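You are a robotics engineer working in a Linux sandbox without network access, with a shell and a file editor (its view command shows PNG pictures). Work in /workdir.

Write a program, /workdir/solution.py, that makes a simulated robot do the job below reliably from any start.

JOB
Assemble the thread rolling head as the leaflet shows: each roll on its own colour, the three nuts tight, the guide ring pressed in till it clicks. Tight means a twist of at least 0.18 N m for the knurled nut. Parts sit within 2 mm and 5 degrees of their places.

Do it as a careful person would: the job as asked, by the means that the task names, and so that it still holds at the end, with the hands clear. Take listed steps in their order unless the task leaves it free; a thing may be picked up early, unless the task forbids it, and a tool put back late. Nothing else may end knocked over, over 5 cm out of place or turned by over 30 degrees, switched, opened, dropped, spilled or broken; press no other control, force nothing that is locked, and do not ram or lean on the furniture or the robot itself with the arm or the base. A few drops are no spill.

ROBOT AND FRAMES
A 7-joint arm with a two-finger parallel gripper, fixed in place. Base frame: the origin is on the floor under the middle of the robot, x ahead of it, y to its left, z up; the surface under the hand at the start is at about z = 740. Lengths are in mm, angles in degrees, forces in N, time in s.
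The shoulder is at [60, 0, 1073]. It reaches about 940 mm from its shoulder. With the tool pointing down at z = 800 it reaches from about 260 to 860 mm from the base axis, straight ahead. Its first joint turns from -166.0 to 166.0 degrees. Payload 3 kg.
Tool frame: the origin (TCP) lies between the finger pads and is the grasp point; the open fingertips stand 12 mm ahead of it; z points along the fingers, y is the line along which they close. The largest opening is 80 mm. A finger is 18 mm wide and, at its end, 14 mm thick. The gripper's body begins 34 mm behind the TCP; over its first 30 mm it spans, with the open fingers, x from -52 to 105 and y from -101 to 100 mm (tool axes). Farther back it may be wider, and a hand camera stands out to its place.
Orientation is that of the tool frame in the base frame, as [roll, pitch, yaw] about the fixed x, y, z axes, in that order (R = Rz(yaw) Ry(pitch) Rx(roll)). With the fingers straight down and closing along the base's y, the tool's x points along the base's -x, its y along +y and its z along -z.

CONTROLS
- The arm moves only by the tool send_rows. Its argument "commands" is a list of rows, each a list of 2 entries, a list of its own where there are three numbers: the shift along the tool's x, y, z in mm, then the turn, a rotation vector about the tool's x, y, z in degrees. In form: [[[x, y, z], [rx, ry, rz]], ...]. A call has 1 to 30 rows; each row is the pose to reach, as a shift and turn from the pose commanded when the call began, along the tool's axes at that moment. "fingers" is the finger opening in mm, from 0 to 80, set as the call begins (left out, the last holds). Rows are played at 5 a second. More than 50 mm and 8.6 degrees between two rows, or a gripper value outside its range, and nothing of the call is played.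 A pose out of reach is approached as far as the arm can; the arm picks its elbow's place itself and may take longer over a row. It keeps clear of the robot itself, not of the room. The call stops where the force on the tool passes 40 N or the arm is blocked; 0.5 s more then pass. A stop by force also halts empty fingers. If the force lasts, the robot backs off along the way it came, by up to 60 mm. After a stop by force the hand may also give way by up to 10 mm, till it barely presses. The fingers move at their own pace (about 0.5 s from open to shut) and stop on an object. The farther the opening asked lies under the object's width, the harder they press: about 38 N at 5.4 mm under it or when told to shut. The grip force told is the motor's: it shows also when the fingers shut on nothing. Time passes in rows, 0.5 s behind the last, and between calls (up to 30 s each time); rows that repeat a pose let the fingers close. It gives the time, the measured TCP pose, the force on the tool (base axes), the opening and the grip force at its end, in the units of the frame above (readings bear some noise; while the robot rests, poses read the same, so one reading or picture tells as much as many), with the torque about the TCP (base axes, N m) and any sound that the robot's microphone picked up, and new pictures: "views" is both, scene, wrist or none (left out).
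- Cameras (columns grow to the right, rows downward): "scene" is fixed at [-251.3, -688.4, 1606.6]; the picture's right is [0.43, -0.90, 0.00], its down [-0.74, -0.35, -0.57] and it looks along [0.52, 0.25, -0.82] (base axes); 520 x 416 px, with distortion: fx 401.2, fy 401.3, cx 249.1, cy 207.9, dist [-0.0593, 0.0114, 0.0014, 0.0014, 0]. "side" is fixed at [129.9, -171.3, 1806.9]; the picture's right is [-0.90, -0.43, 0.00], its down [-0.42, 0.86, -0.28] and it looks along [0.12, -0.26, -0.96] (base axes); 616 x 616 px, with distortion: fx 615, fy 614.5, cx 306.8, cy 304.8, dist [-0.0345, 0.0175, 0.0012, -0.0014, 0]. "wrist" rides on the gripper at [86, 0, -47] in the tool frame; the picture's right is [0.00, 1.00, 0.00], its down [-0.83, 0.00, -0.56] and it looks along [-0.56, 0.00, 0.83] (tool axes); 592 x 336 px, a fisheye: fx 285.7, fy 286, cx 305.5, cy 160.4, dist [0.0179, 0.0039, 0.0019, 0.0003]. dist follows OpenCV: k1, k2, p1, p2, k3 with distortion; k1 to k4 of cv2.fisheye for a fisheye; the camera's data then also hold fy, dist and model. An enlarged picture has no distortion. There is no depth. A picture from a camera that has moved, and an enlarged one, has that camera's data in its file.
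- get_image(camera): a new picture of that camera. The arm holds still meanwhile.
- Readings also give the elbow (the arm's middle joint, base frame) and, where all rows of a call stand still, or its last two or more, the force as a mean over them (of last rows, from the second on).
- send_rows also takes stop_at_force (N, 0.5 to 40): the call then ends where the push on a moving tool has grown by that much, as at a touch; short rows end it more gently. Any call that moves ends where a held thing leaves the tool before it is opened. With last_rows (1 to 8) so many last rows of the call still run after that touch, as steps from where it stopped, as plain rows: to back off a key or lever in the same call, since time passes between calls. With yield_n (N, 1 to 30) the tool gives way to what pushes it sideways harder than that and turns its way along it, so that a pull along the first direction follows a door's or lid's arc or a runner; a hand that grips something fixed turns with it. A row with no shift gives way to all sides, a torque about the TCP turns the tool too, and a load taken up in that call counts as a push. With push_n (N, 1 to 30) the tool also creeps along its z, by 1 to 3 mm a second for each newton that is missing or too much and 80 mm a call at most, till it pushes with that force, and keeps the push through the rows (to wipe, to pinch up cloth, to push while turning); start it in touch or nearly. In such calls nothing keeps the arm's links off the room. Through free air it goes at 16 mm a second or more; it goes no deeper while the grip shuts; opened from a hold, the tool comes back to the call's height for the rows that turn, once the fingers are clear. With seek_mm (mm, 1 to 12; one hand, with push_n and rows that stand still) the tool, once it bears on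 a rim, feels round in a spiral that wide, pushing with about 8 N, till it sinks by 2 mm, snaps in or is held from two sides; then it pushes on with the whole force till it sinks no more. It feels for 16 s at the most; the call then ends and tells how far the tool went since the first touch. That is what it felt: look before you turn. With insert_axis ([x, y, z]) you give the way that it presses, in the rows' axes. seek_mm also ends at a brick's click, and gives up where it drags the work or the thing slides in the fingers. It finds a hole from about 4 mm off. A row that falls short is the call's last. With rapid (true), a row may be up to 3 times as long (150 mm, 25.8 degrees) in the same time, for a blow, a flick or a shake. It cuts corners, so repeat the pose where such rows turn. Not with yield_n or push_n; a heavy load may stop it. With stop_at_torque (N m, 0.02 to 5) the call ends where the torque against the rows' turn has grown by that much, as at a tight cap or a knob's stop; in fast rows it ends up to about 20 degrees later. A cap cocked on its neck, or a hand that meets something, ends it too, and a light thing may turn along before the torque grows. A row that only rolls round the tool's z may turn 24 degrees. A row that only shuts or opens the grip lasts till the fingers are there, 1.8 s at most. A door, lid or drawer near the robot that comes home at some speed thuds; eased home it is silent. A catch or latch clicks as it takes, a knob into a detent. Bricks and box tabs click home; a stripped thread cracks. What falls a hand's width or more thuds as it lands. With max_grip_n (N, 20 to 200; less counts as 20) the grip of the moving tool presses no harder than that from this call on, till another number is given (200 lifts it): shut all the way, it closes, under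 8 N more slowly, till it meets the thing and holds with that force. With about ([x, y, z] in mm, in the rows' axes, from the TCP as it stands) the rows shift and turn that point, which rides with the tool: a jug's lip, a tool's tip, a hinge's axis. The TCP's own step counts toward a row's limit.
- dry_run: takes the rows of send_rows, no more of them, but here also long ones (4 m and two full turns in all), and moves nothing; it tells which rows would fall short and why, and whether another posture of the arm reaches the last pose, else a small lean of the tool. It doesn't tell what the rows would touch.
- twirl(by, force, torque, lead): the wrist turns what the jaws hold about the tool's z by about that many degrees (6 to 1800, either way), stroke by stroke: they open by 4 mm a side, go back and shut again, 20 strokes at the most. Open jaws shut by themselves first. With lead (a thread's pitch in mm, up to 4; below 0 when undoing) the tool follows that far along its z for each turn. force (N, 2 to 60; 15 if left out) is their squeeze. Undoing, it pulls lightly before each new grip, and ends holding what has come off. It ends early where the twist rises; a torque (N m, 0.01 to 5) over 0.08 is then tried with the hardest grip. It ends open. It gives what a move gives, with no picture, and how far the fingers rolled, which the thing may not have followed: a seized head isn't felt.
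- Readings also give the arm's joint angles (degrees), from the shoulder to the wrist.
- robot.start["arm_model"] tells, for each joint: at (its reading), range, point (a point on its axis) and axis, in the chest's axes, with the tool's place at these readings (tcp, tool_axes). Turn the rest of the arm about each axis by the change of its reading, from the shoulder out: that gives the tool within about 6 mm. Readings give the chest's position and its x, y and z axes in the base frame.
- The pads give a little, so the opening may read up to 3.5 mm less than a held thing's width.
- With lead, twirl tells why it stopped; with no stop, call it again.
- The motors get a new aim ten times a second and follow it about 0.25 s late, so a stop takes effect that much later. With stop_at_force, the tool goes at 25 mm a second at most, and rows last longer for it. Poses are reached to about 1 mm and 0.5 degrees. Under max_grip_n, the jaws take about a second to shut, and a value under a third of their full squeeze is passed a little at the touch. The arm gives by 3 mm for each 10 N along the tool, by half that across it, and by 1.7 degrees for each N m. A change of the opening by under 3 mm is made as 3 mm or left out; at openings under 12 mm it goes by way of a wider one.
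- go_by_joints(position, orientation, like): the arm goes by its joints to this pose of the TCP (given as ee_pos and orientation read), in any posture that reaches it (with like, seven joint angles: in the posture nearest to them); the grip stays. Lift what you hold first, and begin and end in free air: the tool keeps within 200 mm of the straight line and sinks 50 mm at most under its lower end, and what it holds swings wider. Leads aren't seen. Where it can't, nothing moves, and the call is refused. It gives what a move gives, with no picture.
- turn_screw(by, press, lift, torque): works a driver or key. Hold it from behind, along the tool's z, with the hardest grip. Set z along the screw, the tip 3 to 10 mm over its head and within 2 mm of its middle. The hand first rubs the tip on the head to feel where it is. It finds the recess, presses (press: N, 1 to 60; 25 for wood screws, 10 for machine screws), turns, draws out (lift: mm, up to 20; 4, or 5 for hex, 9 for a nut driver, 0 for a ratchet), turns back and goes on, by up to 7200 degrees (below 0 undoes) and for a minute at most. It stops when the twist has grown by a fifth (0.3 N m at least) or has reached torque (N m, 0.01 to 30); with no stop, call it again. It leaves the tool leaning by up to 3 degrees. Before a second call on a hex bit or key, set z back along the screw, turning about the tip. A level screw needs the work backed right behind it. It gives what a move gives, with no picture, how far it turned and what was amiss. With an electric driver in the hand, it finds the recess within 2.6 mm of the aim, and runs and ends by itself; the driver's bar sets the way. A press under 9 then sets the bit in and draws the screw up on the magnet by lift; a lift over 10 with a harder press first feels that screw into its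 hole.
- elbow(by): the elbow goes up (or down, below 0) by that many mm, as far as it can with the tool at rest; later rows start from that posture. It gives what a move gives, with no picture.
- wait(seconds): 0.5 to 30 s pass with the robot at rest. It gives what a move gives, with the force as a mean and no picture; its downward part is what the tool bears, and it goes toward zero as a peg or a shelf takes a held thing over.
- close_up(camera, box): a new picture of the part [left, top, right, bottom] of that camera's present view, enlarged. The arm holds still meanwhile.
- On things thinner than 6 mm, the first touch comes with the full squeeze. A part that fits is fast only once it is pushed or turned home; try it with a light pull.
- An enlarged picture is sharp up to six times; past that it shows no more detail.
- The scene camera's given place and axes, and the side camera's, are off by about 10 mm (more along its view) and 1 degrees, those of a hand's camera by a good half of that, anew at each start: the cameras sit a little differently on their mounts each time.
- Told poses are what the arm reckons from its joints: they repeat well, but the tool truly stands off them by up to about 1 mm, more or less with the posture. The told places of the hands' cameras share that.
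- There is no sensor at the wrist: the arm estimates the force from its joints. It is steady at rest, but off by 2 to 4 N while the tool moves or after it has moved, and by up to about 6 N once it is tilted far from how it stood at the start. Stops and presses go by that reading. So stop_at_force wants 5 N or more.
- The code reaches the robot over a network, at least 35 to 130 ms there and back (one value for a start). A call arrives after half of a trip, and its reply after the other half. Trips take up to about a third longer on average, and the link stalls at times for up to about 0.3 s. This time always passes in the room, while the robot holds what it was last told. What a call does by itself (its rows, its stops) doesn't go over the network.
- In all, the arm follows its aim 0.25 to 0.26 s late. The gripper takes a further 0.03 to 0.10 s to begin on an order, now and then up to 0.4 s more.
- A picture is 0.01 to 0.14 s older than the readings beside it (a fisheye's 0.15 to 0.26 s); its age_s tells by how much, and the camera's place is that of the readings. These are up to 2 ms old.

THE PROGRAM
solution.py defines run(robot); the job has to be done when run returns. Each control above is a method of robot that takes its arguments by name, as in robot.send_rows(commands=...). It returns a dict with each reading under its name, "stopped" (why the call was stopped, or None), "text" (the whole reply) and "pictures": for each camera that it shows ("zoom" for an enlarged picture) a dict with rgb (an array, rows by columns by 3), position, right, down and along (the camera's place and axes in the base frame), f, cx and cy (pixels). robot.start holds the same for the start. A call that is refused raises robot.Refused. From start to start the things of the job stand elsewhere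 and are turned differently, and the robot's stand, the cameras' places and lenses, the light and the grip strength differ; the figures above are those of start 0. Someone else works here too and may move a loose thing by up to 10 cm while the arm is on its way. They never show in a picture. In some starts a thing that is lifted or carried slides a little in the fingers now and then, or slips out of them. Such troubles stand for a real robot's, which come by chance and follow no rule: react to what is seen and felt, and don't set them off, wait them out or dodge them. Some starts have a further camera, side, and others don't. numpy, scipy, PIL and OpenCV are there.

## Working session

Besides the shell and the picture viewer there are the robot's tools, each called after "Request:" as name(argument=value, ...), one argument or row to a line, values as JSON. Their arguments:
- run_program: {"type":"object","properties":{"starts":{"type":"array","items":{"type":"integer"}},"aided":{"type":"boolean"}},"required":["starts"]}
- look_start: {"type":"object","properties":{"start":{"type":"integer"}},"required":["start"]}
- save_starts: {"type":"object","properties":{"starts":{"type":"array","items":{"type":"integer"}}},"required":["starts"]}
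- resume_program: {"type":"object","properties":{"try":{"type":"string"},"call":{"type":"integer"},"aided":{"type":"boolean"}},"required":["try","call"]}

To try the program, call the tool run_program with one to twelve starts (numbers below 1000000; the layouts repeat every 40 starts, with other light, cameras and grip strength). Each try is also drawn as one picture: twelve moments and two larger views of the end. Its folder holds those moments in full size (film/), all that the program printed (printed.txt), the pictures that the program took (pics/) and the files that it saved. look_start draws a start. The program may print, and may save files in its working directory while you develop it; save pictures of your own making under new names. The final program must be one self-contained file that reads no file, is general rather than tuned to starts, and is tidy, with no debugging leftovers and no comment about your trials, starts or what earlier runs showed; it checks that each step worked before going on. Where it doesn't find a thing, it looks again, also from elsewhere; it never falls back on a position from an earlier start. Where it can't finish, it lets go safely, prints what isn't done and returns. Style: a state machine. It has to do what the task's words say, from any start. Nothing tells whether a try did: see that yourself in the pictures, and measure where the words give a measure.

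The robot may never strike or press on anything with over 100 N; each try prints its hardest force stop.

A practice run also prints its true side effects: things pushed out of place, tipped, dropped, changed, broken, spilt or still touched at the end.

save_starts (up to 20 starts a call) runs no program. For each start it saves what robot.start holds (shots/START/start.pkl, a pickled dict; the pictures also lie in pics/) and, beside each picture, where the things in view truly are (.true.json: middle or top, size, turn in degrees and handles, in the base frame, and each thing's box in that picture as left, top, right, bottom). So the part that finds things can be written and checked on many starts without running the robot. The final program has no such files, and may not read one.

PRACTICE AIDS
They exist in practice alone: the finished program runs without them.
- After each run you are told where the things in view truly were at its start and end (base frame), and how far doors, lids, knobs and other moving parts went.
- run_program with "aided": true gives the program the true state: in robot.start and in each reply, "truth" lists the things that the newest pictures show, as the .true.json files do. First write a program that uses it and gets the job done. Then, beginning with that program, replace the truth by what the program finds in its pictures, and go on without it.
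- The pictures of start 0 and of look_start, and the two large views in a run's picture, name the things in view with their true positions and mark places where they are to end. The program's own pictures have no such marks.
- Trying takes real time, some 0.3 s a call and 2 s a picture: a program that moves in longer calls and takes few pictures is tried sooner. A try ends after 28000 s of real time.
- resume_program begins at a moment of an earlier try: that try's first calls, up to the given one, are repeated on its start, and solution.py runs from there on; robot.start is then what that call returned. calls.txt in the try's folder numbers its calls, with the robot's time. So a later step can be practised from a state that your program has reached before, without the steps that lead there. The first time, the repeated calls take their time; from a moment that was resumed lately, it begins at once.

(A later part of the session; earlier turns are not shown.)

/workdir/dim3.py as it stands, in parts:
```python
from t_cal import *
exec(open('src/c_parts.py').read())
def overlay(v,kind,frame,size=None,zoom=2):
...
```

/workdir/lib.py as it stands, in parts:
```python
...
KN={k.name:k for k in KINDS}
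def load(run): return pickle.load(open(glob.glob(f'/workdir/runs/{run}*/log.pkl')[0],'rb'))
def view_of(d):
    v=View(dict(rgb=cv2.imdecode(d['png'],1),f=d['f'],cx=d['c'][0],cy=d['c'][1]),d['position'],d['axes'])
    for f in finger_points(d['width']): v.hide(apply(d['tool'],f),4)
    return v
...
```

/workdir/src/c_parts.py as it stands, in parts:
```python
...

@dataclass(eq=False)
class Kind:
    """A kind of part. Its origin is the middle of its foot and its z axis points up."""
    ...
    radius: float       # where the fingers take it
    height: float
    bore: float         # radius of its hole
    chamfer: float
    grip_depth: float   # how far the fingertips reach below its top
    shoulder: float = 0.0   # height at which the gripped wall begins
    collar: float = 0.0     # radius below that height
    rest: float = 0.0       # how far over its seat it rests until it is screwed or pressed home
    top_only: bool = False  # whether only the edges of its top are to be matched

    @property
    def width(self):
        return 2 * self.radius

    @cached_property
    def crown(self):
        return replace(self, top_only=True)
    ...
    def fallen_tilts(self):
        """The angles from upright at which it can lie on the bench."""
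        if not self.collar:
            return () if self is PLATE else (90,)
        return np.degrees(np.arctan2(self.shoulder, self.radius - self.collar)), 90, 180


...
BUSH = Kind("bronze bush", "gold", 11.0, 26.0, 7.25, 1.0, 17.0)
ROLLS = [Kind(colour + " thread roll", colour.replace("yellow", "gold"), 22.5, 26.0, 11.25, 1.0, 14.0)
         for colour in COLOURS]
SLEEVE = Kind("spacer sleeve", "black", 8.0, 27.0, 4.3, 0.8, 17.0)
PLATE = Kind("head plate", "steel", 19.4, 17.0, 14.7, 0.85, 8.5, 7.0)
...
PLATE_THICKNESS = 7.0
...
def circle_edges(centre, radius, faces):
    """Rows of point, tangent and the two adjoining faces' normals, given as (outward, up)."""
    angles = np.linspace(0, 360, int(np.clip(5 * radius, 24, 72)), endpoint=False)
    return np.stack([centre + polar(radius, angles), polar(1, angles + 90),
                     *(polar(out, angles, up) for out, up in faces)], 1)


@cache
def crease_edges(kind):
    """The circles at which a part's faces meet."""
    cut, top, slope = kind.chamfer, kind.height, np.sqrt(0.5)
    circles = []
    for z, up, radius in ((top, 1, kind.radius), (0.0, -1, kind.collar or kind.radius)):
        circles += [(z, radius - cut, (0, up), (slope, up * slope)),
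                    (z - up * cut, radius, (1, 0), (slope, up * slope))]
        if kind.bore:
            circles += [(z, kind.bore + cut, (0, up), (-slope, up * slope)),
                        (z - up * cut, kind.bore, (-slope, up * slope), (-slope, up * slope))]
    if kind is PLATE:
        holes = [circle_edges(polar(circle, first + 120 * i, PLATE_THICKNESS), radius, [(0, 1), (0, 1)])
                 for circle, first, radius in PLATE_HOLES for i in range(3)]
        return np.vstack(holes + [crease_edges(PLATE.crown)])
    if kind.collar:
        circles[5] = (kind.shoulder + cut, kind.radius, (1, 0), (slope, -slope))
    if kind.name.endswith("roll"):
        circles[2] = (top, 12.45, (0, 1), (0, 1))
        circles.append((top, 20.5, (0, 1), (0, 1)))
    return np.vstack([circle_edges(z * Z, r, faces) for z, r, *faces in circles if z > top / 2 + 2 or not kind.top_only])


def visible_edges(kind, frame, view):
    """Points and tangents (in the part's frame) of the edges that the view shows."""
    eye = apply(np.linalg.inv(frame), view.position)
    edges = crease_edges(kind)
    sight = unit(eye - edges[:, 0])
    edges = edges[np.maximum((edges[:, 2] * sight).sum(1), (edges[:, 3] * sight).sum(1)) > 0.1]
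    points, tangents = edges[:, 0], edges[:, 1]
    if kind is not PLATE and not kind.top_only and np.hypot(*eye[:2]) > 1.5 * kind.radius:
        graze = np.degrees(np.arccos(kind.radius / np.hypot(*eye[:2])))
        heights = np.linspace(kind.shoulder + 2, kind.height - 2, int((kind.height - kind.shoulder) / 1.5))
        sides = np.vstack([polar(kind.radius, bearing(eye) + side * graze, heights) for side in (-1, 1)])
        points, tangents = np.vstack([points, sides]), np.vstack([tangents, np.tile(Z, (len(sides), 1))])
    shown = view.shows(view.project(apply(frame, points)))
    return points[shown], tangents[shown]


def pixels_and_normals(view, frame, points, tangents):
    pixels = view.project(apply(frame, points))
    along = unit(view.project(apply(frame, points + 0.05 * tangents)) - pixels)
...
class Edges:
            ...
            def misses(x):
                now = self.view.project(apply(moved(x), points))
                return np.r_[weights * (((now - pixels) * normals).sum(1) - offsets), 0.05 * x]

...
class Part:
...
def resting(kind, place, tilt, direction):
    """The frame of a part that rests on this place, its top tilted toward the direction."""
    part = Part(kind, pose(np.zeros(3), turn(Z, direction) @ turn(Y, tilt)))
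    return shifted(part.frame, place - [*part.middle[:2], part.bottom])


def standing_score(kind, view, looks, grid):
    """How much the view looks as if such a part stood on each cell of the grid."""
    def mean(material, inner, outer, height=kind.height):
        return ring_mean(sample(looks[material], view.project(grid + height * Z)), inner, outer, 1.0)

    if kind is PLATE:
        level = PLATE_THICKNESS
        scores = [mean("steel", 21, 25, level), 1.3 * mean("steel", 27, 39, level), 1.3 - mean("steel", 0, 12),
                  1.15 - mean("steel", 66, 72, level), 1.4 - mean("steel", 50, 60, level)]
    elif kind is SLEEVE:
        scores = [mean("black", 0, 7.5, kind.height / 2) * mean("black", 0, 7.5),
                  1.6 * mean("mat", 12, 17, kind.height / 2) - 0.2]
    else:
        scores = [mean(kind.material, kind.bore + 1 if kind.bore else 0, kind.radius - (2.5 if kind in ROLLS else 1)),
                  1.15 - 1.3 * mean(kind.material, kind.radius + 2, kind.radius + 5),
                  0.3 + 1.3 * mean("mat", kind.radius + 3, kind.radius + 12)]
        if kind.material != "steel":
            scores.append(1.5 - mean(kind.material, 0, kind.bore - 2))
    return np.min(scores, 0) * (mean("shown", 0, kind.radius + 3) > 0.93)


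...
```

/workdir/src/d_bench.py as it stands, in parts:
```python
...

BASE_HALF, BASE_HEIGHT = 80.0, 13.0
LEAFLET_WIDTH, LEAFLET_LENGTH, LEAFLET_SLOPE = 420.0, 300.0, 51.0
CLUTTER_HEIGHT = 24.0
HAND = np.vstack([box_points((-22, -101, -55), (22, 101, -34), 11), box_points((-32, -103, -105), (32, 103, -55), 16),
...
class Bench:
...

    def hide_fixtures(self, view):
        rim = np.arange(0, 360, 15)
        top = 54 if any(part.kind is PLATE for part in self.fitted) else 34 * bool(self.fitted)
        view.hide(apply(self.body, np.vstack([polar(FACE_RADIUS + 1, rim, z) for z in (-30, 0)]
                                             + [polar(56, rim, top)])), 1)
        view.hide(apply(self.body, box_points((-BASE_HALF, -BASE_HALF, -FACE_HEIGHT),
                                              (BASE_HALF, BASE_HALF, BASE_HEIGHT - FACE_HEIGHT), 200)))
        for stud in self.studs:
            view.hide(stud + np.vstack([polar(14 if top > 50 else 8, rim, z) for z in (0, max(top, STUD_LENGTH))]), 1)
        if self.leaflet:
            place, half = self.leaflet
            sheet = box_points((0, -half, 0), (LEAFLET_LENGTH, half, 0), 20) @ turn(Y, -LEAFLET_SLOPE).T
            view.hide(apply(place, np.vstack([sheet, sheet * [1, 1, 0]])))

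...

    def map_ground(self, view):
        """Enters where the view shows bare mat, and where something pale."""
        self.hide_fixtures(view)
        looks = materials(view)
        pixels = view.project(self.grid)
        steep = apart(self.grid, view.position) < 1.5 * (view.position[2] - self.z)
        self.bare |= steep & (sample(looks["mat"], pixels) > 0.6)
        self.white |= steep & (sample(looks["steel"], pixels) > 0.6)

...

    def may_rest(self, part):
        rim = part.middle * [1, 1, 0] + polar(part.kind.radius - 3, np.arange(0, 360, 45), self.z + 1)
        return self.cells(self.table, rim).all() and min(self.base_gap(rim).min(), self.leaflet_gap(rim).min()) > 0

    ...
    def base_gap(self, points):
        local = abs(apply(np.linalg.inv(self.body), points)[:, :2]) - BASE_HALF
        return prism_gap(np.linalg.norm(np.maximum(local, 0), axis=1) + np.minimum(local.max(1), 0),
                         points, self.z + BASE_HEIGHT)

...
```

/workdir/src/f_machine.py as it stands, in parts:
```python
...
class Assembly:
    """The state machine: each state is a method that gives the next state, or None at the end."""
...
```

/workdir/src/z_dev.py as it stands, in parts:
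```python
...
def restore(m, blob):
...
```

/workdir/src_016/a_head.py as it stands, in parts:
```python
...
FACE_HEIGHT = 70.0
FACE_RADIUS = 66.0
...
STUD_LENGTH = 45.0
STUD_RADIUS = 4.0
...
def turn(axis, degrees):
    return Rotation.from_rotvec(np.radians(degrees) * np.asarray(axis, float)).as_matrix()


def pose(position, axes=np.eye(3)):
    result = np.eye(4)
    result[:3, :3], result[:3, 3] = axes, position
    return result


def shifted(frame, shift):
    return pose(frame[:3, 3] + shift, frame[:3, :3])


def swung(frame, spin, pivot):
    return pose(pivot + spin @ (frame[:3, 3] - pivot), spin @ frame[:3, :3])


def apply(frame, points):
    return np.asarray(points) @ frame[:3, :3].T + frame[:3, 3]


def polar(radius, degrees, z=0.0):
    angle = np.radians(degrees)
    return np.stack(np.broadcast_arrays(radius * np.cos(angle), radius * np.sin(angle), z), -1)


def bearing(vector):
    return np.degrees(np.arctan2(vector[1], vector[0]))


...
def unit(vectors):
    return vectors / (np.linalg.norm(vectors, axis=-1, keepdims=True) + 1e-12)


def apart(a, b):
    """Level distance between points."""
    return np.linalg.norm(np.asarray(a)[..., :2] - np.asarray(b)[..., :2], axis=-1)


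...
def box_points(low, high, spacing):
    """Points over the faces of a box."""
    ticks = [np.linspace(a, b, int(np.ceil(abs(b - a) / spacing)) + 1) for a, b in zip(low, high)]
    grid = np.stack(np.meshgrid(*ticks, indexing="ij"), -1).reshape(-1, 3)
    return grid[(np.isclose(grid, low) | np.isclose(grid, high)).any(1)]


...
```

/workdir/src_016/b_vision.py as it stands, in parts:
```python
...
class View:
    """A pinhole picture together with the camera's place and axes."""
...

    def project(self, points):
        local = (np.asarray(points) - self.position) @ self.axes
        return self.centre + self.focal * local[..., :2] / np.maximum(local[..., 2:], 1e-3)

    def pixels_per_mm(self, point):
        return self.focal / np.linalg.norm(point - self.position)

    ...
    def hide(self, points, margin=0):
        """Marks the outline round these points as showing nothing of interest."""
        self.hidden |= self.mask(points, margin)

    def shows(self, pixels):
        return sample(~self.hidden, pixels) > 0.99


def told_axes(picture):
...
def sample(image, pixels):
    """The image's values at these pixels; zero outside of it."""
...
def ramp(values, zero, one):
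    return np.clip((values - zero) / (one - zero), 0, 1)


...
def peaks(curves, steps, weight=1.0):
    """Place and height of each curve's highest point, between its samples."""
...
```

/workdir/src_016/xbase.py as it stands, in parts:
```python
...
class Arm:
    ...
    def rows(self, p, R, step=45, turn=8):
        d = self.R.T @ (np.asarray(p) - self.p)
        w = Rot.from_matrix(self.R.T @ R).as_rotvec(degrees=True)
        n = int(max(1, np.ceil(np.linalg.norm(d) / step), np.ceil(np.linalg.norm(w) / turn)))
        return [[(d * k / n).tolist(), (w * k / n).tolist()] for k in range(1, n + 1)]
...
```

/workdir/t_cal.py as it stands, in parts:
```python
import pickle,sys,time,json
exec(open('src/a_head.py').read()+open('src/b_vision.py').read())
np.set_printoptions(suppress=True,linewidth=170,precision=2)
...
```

View /workdir/v/a.png

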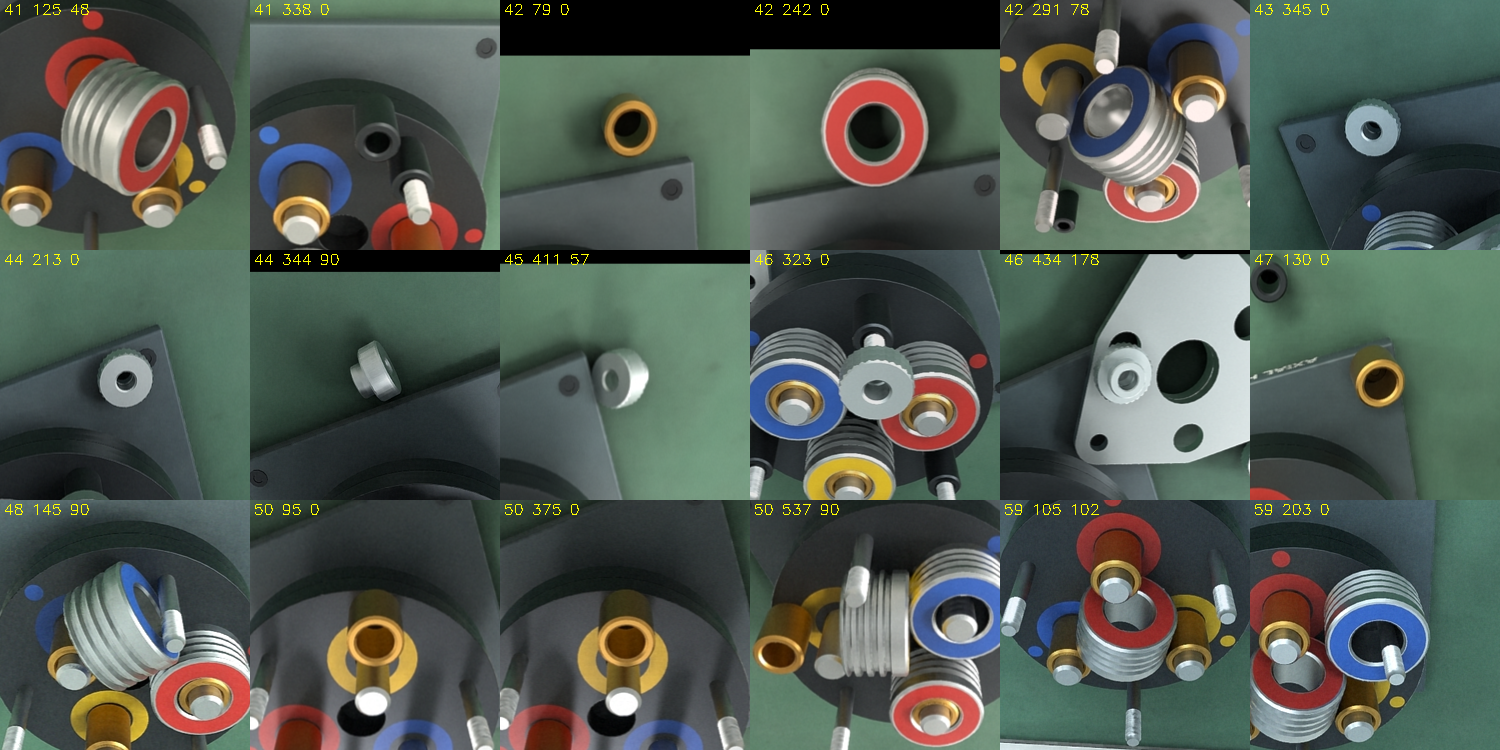

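```bash
cd /workdir && python3 - <<'E'
p='src/c_parts.py'; s=open(p).read()
def rep(a,b,cnt=1):
    global s
    assert s.count(a)>=1,a
    s=s.replace(a,b,cnt)
a=s.index('@cache\ndef crease_edges'); b=s.index('@dataclass(eq=False)\nclass Part')
s=s[:a]+'''@cache
def crease_edges(kind):
    """The circles at which a part's faces, or their colours, meet."""
    if kind is PLATE:
        holes = [circle_edges(polar(circle, first + 120 * i, PLATE_THICKNESS), radius, [(0, 1), (0, 1)])
                 for circle, first, radius in PLATE_HOLES for i in range(3)]
        return np.vstack(holes + [crease_edges(PLATE.crown)])
    cut, slope = kind.chamfer, np.sqrt(0.5)
    circles = []
    for z, up, radius in ((kind.height, 1, kind.radius), (0.0, -1, kind.collar or kind.radius)):
        flat, wall, outer, inner = (0, up), (1, 0), (slope, up * slope), (-slope, up * slope)
        circles += [(z, radius - cut, flat, outer), (z - up * cut, radius, wall, outer)]
        if kind.bore:
            circles += [(z, edge, flat, flat) for edge in kind.paint or [kind.bore + cut]]
            circles += [(z - up * cut, kind.bore, inner, inner)]
    if kind.collar:
        circles.append((kind.shoulder + cut, kind.radius, (1, 0), (slope, -slope)))
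    return np.vstack([circle_edges(z * Z, radius, faces) for z, radius, *faces in circles
                      if z > kind.height / 2 + 2 or not kind.top_only])


def facing_edges(kind, frame, view):
    """Points and tangents (in the part's frame) of the edges that face the camera."""
    eye = apply(np.linalg.inv(frame), view.position)
    edges = crease_edges(kind)
    sight = unit(eye - edges[:, 0])
    edges = edges[np.maximum((edges[:, 2] * sight).sum(1), (edges[:, 3] * sight).sum(1)) > 0.1]
    points, tangents = edges[:, 0], edges[:, 1]
    if kind is not PLATE and not kind.top_only and np.hypot(*eye[:2]) > 1.5 * kind.radius:
        graze = np.degrees(np.arccos(kind.radius / np.hypot(*eye[:2])))
        heights = np.linspace(kind.shoulder + 2, kind.height - 2, int((kind.height - kind.shoulder) / 1.5))
        sides = np.vstack([polar(kind.radius, bearing(eye) + side * graze, heights) for side in (-1, 1)])
        points, tangents = np.vstack([points, sides]), np.vstack([tangents, np.tile(Z, (len(sides), 1))])
    return points, tangents


class EdgeMap:
    """The strength and the direction of the edges in one view."""

    def __init__(self, view):
        self.view = view
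        tone = cv2.GaussianBlur(np.log(view.rgb + 25), (0, 0), 1.0)
        gx, gy = (cv2.Sobel(tone, cv2.CV_32F, *order) / 8 for order in ((1, 0), (0, 1)))
        self.tensor = np.dstack([(gx * gx).sum(2), (gx * gy).sum(2), (gy * gy).sum(2), ~view.hidden])
        self.floor = 2 * np.sqrt(np.median(self.tensor[..., 0] + self.tensor[..., 2])) + 0.006

    def normals(self, frame, points, tangents):
        """The directions in the picture across these edges of a part."""
        along = self.view.project(apply(frame, points + 0.05 * tangents)) - self.view.project(apply(frame, points))
        return (unit(along)[:, ::-1] * [1, -1]).astype(np.float32)

    def contrast(self, pixels, normals):
        """The picture's slope along the normals less that across them, and whether the pixels are shown."""
        xx, xy, yy, shown = np.moveaxis(sample(self.tensor, pixels), -1, 0)
        nx, ny = normals[..., 0], normals[..., 1]
        along = np.maximum(xx * nx * nx + 2 * xy * nx * ny + yy * ny * ny, 0)
        shown = shown > 0.99
        return np.maximum(np.sqrt(along) - np.sqrt(np.maximum(xx + yy - along, 0)), 0) * shown, shown

    def targets(self, kind, frame, span):
        """A function that tells how far the part's edges lie, in a frame near this one, from the nearest seen ones."""
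        points, tangents = facing_edges(kind, frame, self.view)
        pixels, normals = self.view.project(apply(frame, points)), self.normals(frame, points, tangents)
        steps = np.linspace(-1, 1, 21) * max(span * self.view.pixels_per_mm(frame[:3, 3]), 2.5)
        curves, shown = self.contrast(pixels[:, None] + steps[:, None] * normals[:, None], normals[:, None])
        offsets, heights = peaks(curves, steps, np.exp(-2 * (steps / steps[-1]) ** 2))
        weights = ramp(heights, 0.5 * self.floor, 4 * self.floor) * shown.all(1)
        return lambda near: weights * (((self.view.project(apply(near, points)) - pixels) * normals).sum(1) - offsets)


class Edges:
    """The edges in one or more views of a place, to which those of a part are matched."""

    def __init__(self, *views, most_points=1000):
        self.maps = [EdgeMap(view) for view in views]
        self.view = views[0]
        self.most_points = most_points

    def search(self, kind, frames, slides=(), reach=0.0):
        """The best match, scored from 0 to 1, among the frames, each slid by up to reach."""
        best = 0.0, frames[0]
        step = 1.5 / self.view.pixels_per_mm(frames[0][:3, 3])
        ticks = step * np.arange(-(reach // step), reach // step + 1)
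        shifts = np.zeros((1, 3))
        for slide in slides:
            shifts = (shifts[:, None] + ticks[:, None] * slide).reshape(-1, 3)
        for frame in frames:
            matched, seen, total = np.zeros((3, len(shifts)))
            for edges in self.maps:
                points, tangents = facing_edges(kind, frame, edges.view)
                points, tangents = (rows[::len(points) // self.most_points + 1] for rows in (points, tangents))
                if len(points):
                    pixels = edges.view.project(apply(frame, points) + shifts[:, None])
                    contrast, shown = edges.contrast(pixels, edges.normals(frame, points, tangents))
                    matched += (contrast / (contrast + 2 * edges.floor)).sum(1)
                    seen += shown.sum(1)
                    total += len(points)
            scores = matched / np.maximum(seen, 0.35 * total + 1)
            if scores.max() > best[0]:
                best = scores.max(), shifted(frame, shifts[scores.argmax()])
        return best

    def refine(self, kind, frame, slides, hinges=()):
        """Slides and turns the frame onto the nearest edges; gives the match and the frame."""
        def moved(x):
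            spin = Rotation.from_rotvec(x[len(slides):] @ np.reshape(hinges, (-1, 3)), degrees=True).as_matrix()
            return shifted(swung(frame, spin, apply(frame, kind.height * Z)), x[:len(slides)] @ np.array(slides))

        for span in (1.0, 0.6, 0.4):
            targets = [edges.targets(kind, frame, span) for edges in self.maps]
            fit = least_squares(lambda x: np.concatenate([misses(moved(x)) for misses in targets] + [0.05 * x]),
                                np.zeros(len(slides) + len(hinges)), loss="cauchy", f_scale=0.6)
            frame = moved(fit.x)
        return self.search(kind, [frame])

    def climb(self, kind, frame):
        """Slides and tilts the frame in all ways for as long as the match gets better."""
        match = 0.0
        for angle in (12, 12, 12, 12, 6, 6, 3):
            middle = apply(frame, kind.height / 2 * Z)
            tilts = [turn(frame[:3, :3] @ polar(1, around), angle) for around in range(0, 360, 60)]
            match, frame = self.search(kind, [frame] + [swung(frame, tilt, middle) for tilt in tilts], (X, Y, Z), 4)
        return match, frame

    def fit_standing(self, kind, frame):
        """The match and the frame of a part that stands about here."""
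        if kind is PLATE:
            _, frame = self.search(PLATE.crown, [frame], (X, Y), 6)
            _, frame = self.search(kind, [frame @ pose(np.zeros(3), turn(Z, yaw)) for yaw in range(0, 120, 1)])
            return self.refine(kind, frame, (X, Y), (Z,))
        _, frame = self.search(kind, [frame], (X, Y), 12 if kind is SLEEVE else 6)
        return self.refine(kind, frame, (X, Y))

    def fit_seated(self, kind, seat):
        """The match and the frame of a part that sits in this place, or higher."""
        crown = kind if kind is PLATE else kind.crown
        across = self.view.axes[:, 0]
        _, frame = self.search(crown, [shifted(seat, 8 * Z + aside * across) for aside in np.linspace(-1.5, 1.5, 11)], (Z,), 12)
        return self.refine(crown, frame, (Z, across))

    def fit_fallen(self, kind, frames):
        """The match and the frame of a part that lies about as in one of the frames."""
        _, frame = self.search(kind, frames, (X, Y), 5)
        return self.refine(kind, frame, (X, Y), (Z,))


'''+s[b:]
rep("    top_only: bool = False ","    paint: tuple = ()       # the radii of a painted ring on its end faces\n    top_only: bool = False ")
rep("22.5, 26.0, 11.25, 1.0, 14.0)","22.5, 26.0, 11.25, 1.0, 14.0,\n              paint=(12.45, 20.5))")
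rep("def standing_score",'''def postures(kind, place):
    """The frames in which a part can rest on this place, in one list for each tilt."""
    if kind is PLATE:
        return [[pose(place, turn(Z, yaw)) for yaw in range(0, 120, 4)]]
    return [[resting(kind, place, tilt, direction)
             for direction in range(0, 1 if tilt % 180 == 0 else 360 if kind.collar else 180, 12)]
            for tilt in (0, *kind.fallen_tilts)]


def locate(kind, views, places, reach):
    """The parts of this kind, in any posture, that best fit the views round these places; the surest first."""
    rough, fine = Edges(*(view.halved() for view in views), most_points=50), Edges(*views)
    guesses = [rough.search(kind, frames, (X, Y), reach) for place in places for frames in postures(kind, place)]
    parts = []
    for _, frame in sorted(guesses, key=lambda guess: -guess[0])[:5]:
        _, rested = fine.search(kind, [frame], (X, Y), 2)
        match, rested = fine.refine(kind, rested, (X, Y), (Z,))
        _, free = fine.search(kind, [rough.climb(kind, frame)[1]], (X, Y, Z), 1.7)
        free_match, free = fine.refine(kind, free, (X, Y, Z), (X, Y, Z))
        parts += [Part(kind, rested, match), Part(kind, free, free_match - 0.05)]
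    return sorted(parts, key=lambda part: -part.sureness)


def standing_score''')
open(p,'w').write(s)

p='src/b_vision.py'; s=open(p).read()
rep('''    def project(self''','''    def halved(self):
        """The same view with pixels of twice the size."""
        cx, cy = (self.centre - 0.5) / 2
        small = cv2.resize(np.dstack([self.rgb, self.hidden]), None, fx=0.5, fy=0.5, interpolation=cv2.INTER_AREA)
        view = View({"rgb": small[..., :3], "f": self.focal / 2, "cx": cx, "cy": cy}, self.position, self.axes)
        view.hidden = small[..., 3] > 0
        return view

    def project(self''')
rep('''
    def shows(self, pixels):
        return sample(~self.hidden, pixels) > 0.99
''','')
open(p,'w').write(s)
s=open('lib.py').read().replace('visible_edges','facing_edges'); open('lib.py','w').write(s)
E
cat t_chk.py | head -30; cat > t_loc.py <<'E'
from lib import *
import copy
D=pickle.load(open('v/drops019.pkl','rb'))
def mach(snap):
    m=Assembly(Fake); restore(m,snap[3]); return m
sel=list(map(int,sys.argv[1:])) or range(len(D))
for i in sel:
    run,c,name,cand,vs,snap=D[i]; m=mach(snap); kind=KN[name]; b=m.bench; B=np.linalg.inv(m.body)
    if kind is PLATE: continue
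    t=time.time(); res=[]
    for level,places in b.ledges():
        views=[view_of(d) for d in vs]
        for v in views: b.hide_above(v,level)
        res+=locate(kind,views,places,22)[:1]
    p=max(res,key=lambda p:p.sureness)
    near=[t for t in cand if apart(np.array(t['centre']),m.body[:3,3])<125]
    err=min([(round(np.linalg.norm(np.array(t['centre'])-p.middle)),t['tilt']) for t in near],default=None)
    print(i,run[-2:],name[-7:],[round(float(r.sureness),2) for r in res],apply(B,p.middle).round(),round(p.tilt),'| err,tilt',err,f'{time.time()-t:.0f}s',flush=True)
E
```

```text
from lib import *
import collections
R=collections.defaultdict(list); A=collections.defaultdict(list)
for run in sys.argv[1:]:
  L=load(run)
  for d in L['views']:
    if d['state']=='check':
        sn=[s for s in L['snaps'] if s[0]<d['call']][-1]; m=Assembly(Fake); restore(m,sn[3])
        v=view_of(d); k=m.step.kind; seat=m.step.seat
        m.bench.hide_pins(v,seat[2,3]+k.height); e=Edges(v)
        a,f=e.fit_seated(k,seat); R[k.name.split()[-1]].append((a,f[2,3]-seat[2,3]))
        for st in m.steps[1:]:
            if apart(st.seat[:3,3],seat[:3,3])<1 and st.kind is not PLATE and not(st.kind is NUT):
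                v=view_of(d); m.bench.fitted.append(Part(k,seat)); m.bench.hide_pins(v,st.seat[2,3]+st.kind.height)
                a,f=Edges(v).fit_seated(st.kind,st.seat); A[st.kind.name.split()[-1]].append((a,f[2,3]-st.seat[2,3])); break
for k in R: a=np.array(R[k]); print(k,np.sort(a[:,0])[:5],np.sort(a[:,1])[[0,1,-2,-1]])
for k in A: a=np.array(A[k]); print('absent',k,a[np.argsort(-a[:,0])[:4]].round(2).tolist())
```

```bash
cd /workdir && python3 - <<'E'
p='src/d_bench.py'; s=open(p).read()
def rep(a,b,cnt=1):
    global s
    assert s.count(a)>=1,a
    s=s.replace(a,b,cnt)
a=s.index('    def hide_fixtures'); b=s.index('    def map_ground')
s=s[:a]+'''    def solids(self):
        """The head with all that is fitted to it, as prisms: the points round each, its bottom and its top."""
        rim, centre = np.arange(0, 360, 15), self.body[:3, 3]
        yield apply(self.body, polar(np.sqrt(2) * BASE_HALF, (45, 135, 225, 315))), self.z, self.z + BASE_HEIGHT
        yield centre + polar(NECK_RADIUS, rim), self.z + BASE_HEIGHT, centre[2]
        yield centre + polar(FACE_RADIUS, rim), centre[2] - FACE_THICKNESS, centre[2]
        for stud in self.studs:
            yield stud + polar(STUD_RADIUS, rim), stud[2], stud[2] + STUD_LENGTH
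        for part in self.fitted:
            yield part.middle + polar(part.kind.radius, rim), max(part.bottom, centre[2]), part.top
            if part.kind is PLATE:
                yield part.outline, part.bottom, part.bottom + PLATE_THICKNESS

    def hide_above(self, view, level):
        """Hides the leaflet, and what stands out of the head over this level."""
        for points, bottom, top in self.solids():
            if top > level + 2:
                view.hide(np.vstack([points * [1, 1, 0] + z * Z for z in (max(bottom, level + 2), top)]), 2)
        if self.leaflet:
            place, half = self.leaflet
            sheet = box_points((0, -half, 0), (LEAFLET_LENGTH, half, 0), 20) @ turn(Y, -LEAFLET_SLOPE).T
            view.hide(apply(place, np.vstack([sheet, sheet * [1, 1, 0]])))

    def ledges(self):
        """The levels on which a part may come to rest on the head, each with places that cover it."""
        kinds = [part.kind for part in self.fitted]
        upper = ([SLEEVE.height + PLATE_THICKNESS] if PLATE in kinds else [0, ROLLS[0].height] if ROLLS[0] in kinds else [0])
        base = [(x, y) for x in (-66, -22, 22, 66) for y in (-66, -22, 22, 66) if np.hypot(x, y) > NECK_RADIUS]
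        face = [(x, y) for x in (-44, 0, 44) for y in (-44, 0, 44)]
        for height, places in [(BASE_HEIGHT - FACE_HEIGHT, base)] + [(height, face) for height in upper]:
            yield self.body[2, 3] + height, apply(self.body, [(x, y, height) for x, y in places])

'''+s[b:]
s=s.replace('self.hide_fixtures(view)','self.hide_above(view, self.z - 2)')
rep('BASE_HALF, BASE_HEIGHT = 80.0, 13.0\n','BASE_HALF, BASE_HEIGHT = 80.0, 13.0\nNECK_RADIUS, FACE_THICKNESS = 40.0, 30.0\n')
open(p,'w').write(s)
p='src/f_machine.py'; s=open(p).read()
s=s.replace('hide_pins','hide_above'); open(p,'w').write(s)
s=open('t_chk.py').read().replace('hide_pins','hide_above'); open('t_chk.py','w').write(s)
E
(python3 t_chk.py 016_start10 016_start11 016_start13 016_start14 016_start7 016_start6 > v/chk.txt 2>&1 &) ; timeout 550 python3 t_loc.py 0 2 3 7 10 12 13 18 20 22; cat v/chk.txt
```

```text
0 41 ad roll [0.2, 0.37] [37. -4. 22.] 45 | err,tilt (14, 48) 6s
2 41  sleeve [0.26, 0.73] [12. 63. 14.] 0 | err,tilt (1, 0) 5s
3 42 ze bush [0.27, 0.51] [-16. -25.   1.] 51 | err,tilt (153, 0) 5s
7 42 ad roll [0.28, 0.66, 0.26] [-5. -3. 22.] 78 | err,tilt (1, 78) 11s
10 43 led nut [0.8, 0.26] [-30.  74. -48.] 0 | err,tilt (1, 0) 16s
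12 44 led nut [0.76, 0.24] [ 56.  67. -50.] 2 | err,tilt (2, 0) 14s
13 44 led nut [0.75, 0.26] [ 57.  67. -50.] 4 | err,tilt (2, 0) 13s
18 45 de ring [0.26, 0.22, 0.37] [-11. -17.  44.] 90 | err,tilt None 23s
20 46 led nut [0.4, 0.26, 0.36] [-39.  55. -44.] 90 | err,tilt (115, 0) 21s
22 46 de ring [0.36, 0.25, 0.36] [-11. -17.  44.] 90 | err,tilt None 23s
spindle [0.73 0.74 0.74 0.75 0.76] [-0.31 -0.06  1.01  1.22]
bush [0.71 0.71 0.72 0.72 0.73] [-0.24 -0.11  1.03  1.3 ]
roll [0.65 0.68 0.7  0.73 0.73] [-0.8  -0.71  0.92  1.08]
sleeve [0.58 0.59 0.6  0.61 0.61] [-1.63 -1.06  0.71  1.36]
plate [0.63 0.64 0.64 0.65 0.67] [-0.46 -0.2   0.69  0.92]
nut [0.44 0.45 0.45 0.45 0.49] [-0.61 -0.52  0.35  0.37]
ring [0.68 0.7  0.72 0.73 0.73] [-0.89 -0.24  0.45  0.48]
absent bush [[0.28, 13.96], [0.27, 14.67], [0.26, 12.89], [0.12, 12.41]]
absent roll [[0.17, 0.1], [0.17, -3.78], [0.16, 0.12], [0.16, 0.39]]
absent ring [[0.34, -3.96], [0.33, -3.93], [0.26, -4.2], [0.26, -4.36]]
```

```bash
cd /workdir && python3 - <<'E'
p='src/c_parts.py'; s=open(p).read()
def rep(a,b,cnt=1):
    global s
    assert s.count(a)>=1,a
    s=s.replace(a,b,cnt)
rep("""        if not self.collar:
            return () if self is PLATE else (90,)
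""","""        if not self.collar:
            return 50, 90
""")
rep('''"""The angles from upright at which it can lie on the bench."""''','''"""The angles from upright at which it may lean or lie."""''')
rep("range(0, 1 if tilt % 180 == 0 else 360 if kind.collar else 180, 12)]","range(0, 1 if tilt % 180 == 0 else 180 if tilt == 90 and not kind.collar else 360, 12)]")
rep("""    for _, frame in sorted(guesses, key=lambda guess: -guess[0])[:5]:
""","""    guesses = [frame for _, frame in sorted(guesses, key=lambda guess: -guess[0]) if possible(Part(kind, frame), 8)]
    for frame in guesses[:5]:
""")
rep("def locate(kind, views, places, reach):","def locate(kind, views, places, reach, possible):")
rep("    return sorted(parts, key=lambda part: -part.sureness)\n\n\ndef standing","    return sorted((part for part in parts if possible(part, 3)), key=lambda part: -part.sureness)\n\n\ndef standing")
open(p,'w').write(s)
p='src/d_bench.py'; s=open(p).read()
rep("""    def may_rest""","""    def admits(self, part, slack):
        \"\"\"Whether the part could be where it seems to be, without sinking into the bench or the head.\"\"\"
        depths = [self.z - part.bottom, -self.base_gap(part.outline).min(),
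                  min(self.body[2, 3] - part.bottom, FACE_RADIUS - apart(part.middle, self.body[:3, 3]),
                      part.top - self.body[2, 3] + FACE_THICKNESS)]
        return max(depths) < slack

    def may_rest""")
open(p,'w').write(s)
s=open('t_loc.py').read().replace('places,22)[:1]','places,22,b.admits)[:1]').replace("p=max(res,key=lambda p:p.sureness)","p=max(res,key=lambda p:p.sureness)")
open('t_loc.py','w').write(s)
E
(OMP_NUM_THREADS=1 timeout 560 python3 t_loc.py $(seq 0 2 46) > v/l0.txt 2>&1 &) ; OMP_NUM_THREADS=1 timeout 560 python3 t_loc.py $(seq 1 2 46) > v/l1.txt 2>&1; sleep 15; cat v/l0.txt v/l1.txt | sort -n | sed 's/| err,tilt//' | awk '{print}' | cut -c1-100
```

```text
0 41 ad roll [0.2, 0.7] [ 34. -13.  33.] 48  (1, 48) 13s
1 41 ad roll [0.2, 0.62] [ 45. -27.  22.] 90  None 14s
2 41  sleeve [0.26, 0.73] [12. 63. 14.] 0  (1, 0) 10s
3 42 ze bush [0.27, 0.34] [28.  7. 11.] 90  (117, 0) 12s
4 42 ze bush [0.25, 0.4] [24. -1. 11.] 90  None 11s
5 42 ze bush [0.24, 0.4] [24. -0. 11.] 90  None 11s
6 42 ad roll [0.79, 0.28] [ -23. -102.  -56.] 1  (2, 0) 11s
7 42 ad roll [0.21, 0.63, 0.28] [-5. -3. 22.] 76  (0, 78) 21s
8 42 ad roll [0.2, 0.51, 0.28] [-5. -2. 22.] 90  None 21s
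9 43 led nut [0.26, 0.27] [-54.  37.  54.] 62  None 15s
10 43 led nut [0.8, 0.26] [-30.  74. -48.] 0  (1, 0) 14s
11 43 de ring [0.39, 0.22] [-31.  74. -47.] 180  None 15s
12 44 led nut [0.76, 0.24] [ 56.  67. -50.] 2  (2, 0) 13s
13 44 led nut [0.75, 0.26] [ 57.  67. -50.] 4  (2, 0) 13s
14 44 de ring [0.33, 0.28] [ 57.  66. -47.] 180  None 14s
16 45 led nut [0.27, 0.24, 0.44] [-12. -24.  31.] 56  None 21s
17 45 led nut [0.38, 0.24, 0.39] [-19. -12.  37.] 54  (151, 57) 19s
18 45 de ring [0.26, 0.21, 0.37] [-11. -17.  44.] 90  None 23s
20 46 led nut [0.4, 0.25, 0.36] [-39.  55. -44.] 90  (115, 0) 20s
21 46 led nut [0.54, 0.25, 0.38] [-68.  80. -42.] 174  (2, 178) 20s
22 46 de ring [0.3, 0.25, 0.36] [-11. -17.  44.] 90  None 22s
23 47 ze bush [0.77, 0.41] [ 71. -68. -44.] 0  (1, 0) 10s
24 47 ad roll [0.22, 0.29] [-11. -29.  22.] 90  None 11s
25 47 ad roll [0.24, 0.25, 0.35] [24.  2. 35.] 85  None 18s
26 47 ad roll [0.24, 0.24, 0.34] [22.  2. 32.] 85  None 19s
27 48 ad roll [0.17, 0.2] [30. -3. 22.] 90  None 12s
28 48 ad roll [0.18, 0.59, 0.22] [ 7. 42. 22.] 89  (1, 90) 17s
29 48 ad roll [0.19, 0.61, 0.23] [ 7. 42. 22.] 90  None 19s
30 49 led nut [0.26, 0.29] [-55.  24.  49.] 90  None 15s
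31 49 led nut [0.27, 0.29] [-55.  24.  49.] 89  None 15s
32 49 led nut [0.27, 0.29] [-52.  20.  49.] 64  None 15s
33 49 de ring [0.24, 0.7] [-25.  32.  44.] 0  None 17s
34 50 ze bush [0.29, 0.68] [-26. -50.  13.] 0  (1, 0) 10s
35 50 ze bush [0.3, 0.7] [-26. -50.  13.] 0  (1, 0) 10s
36 50 ad roll [0.23, 0.28] [-11. -28.  22.] 90  None 11s
37 50 ad roll [0.23, 0.26, 0.32] [31.  0. 37.] 80  None 20s
38 50 ad roll [0.22, 0.6, 0.32] [-23.  -4.  22.] 90  (2, 90) 18s
39 57 led nut [0.25, 0.3] [-4. 11. 52.] 40  None 16s
40 57 led nut [0.25, 0.31] [-6.  9. 53.] 39  None 14s
41 57 de ring [0.73, 0.24] [ 15.  91. -53.] 146  None 18s
43 59 ad roll [0.18, 0.76] [ 30. -40.  13.] 0  (1, 0) 11s
45 59  sleeve [0.24, 0.48] [ 27. -41.  23.] 50  None 8s
```

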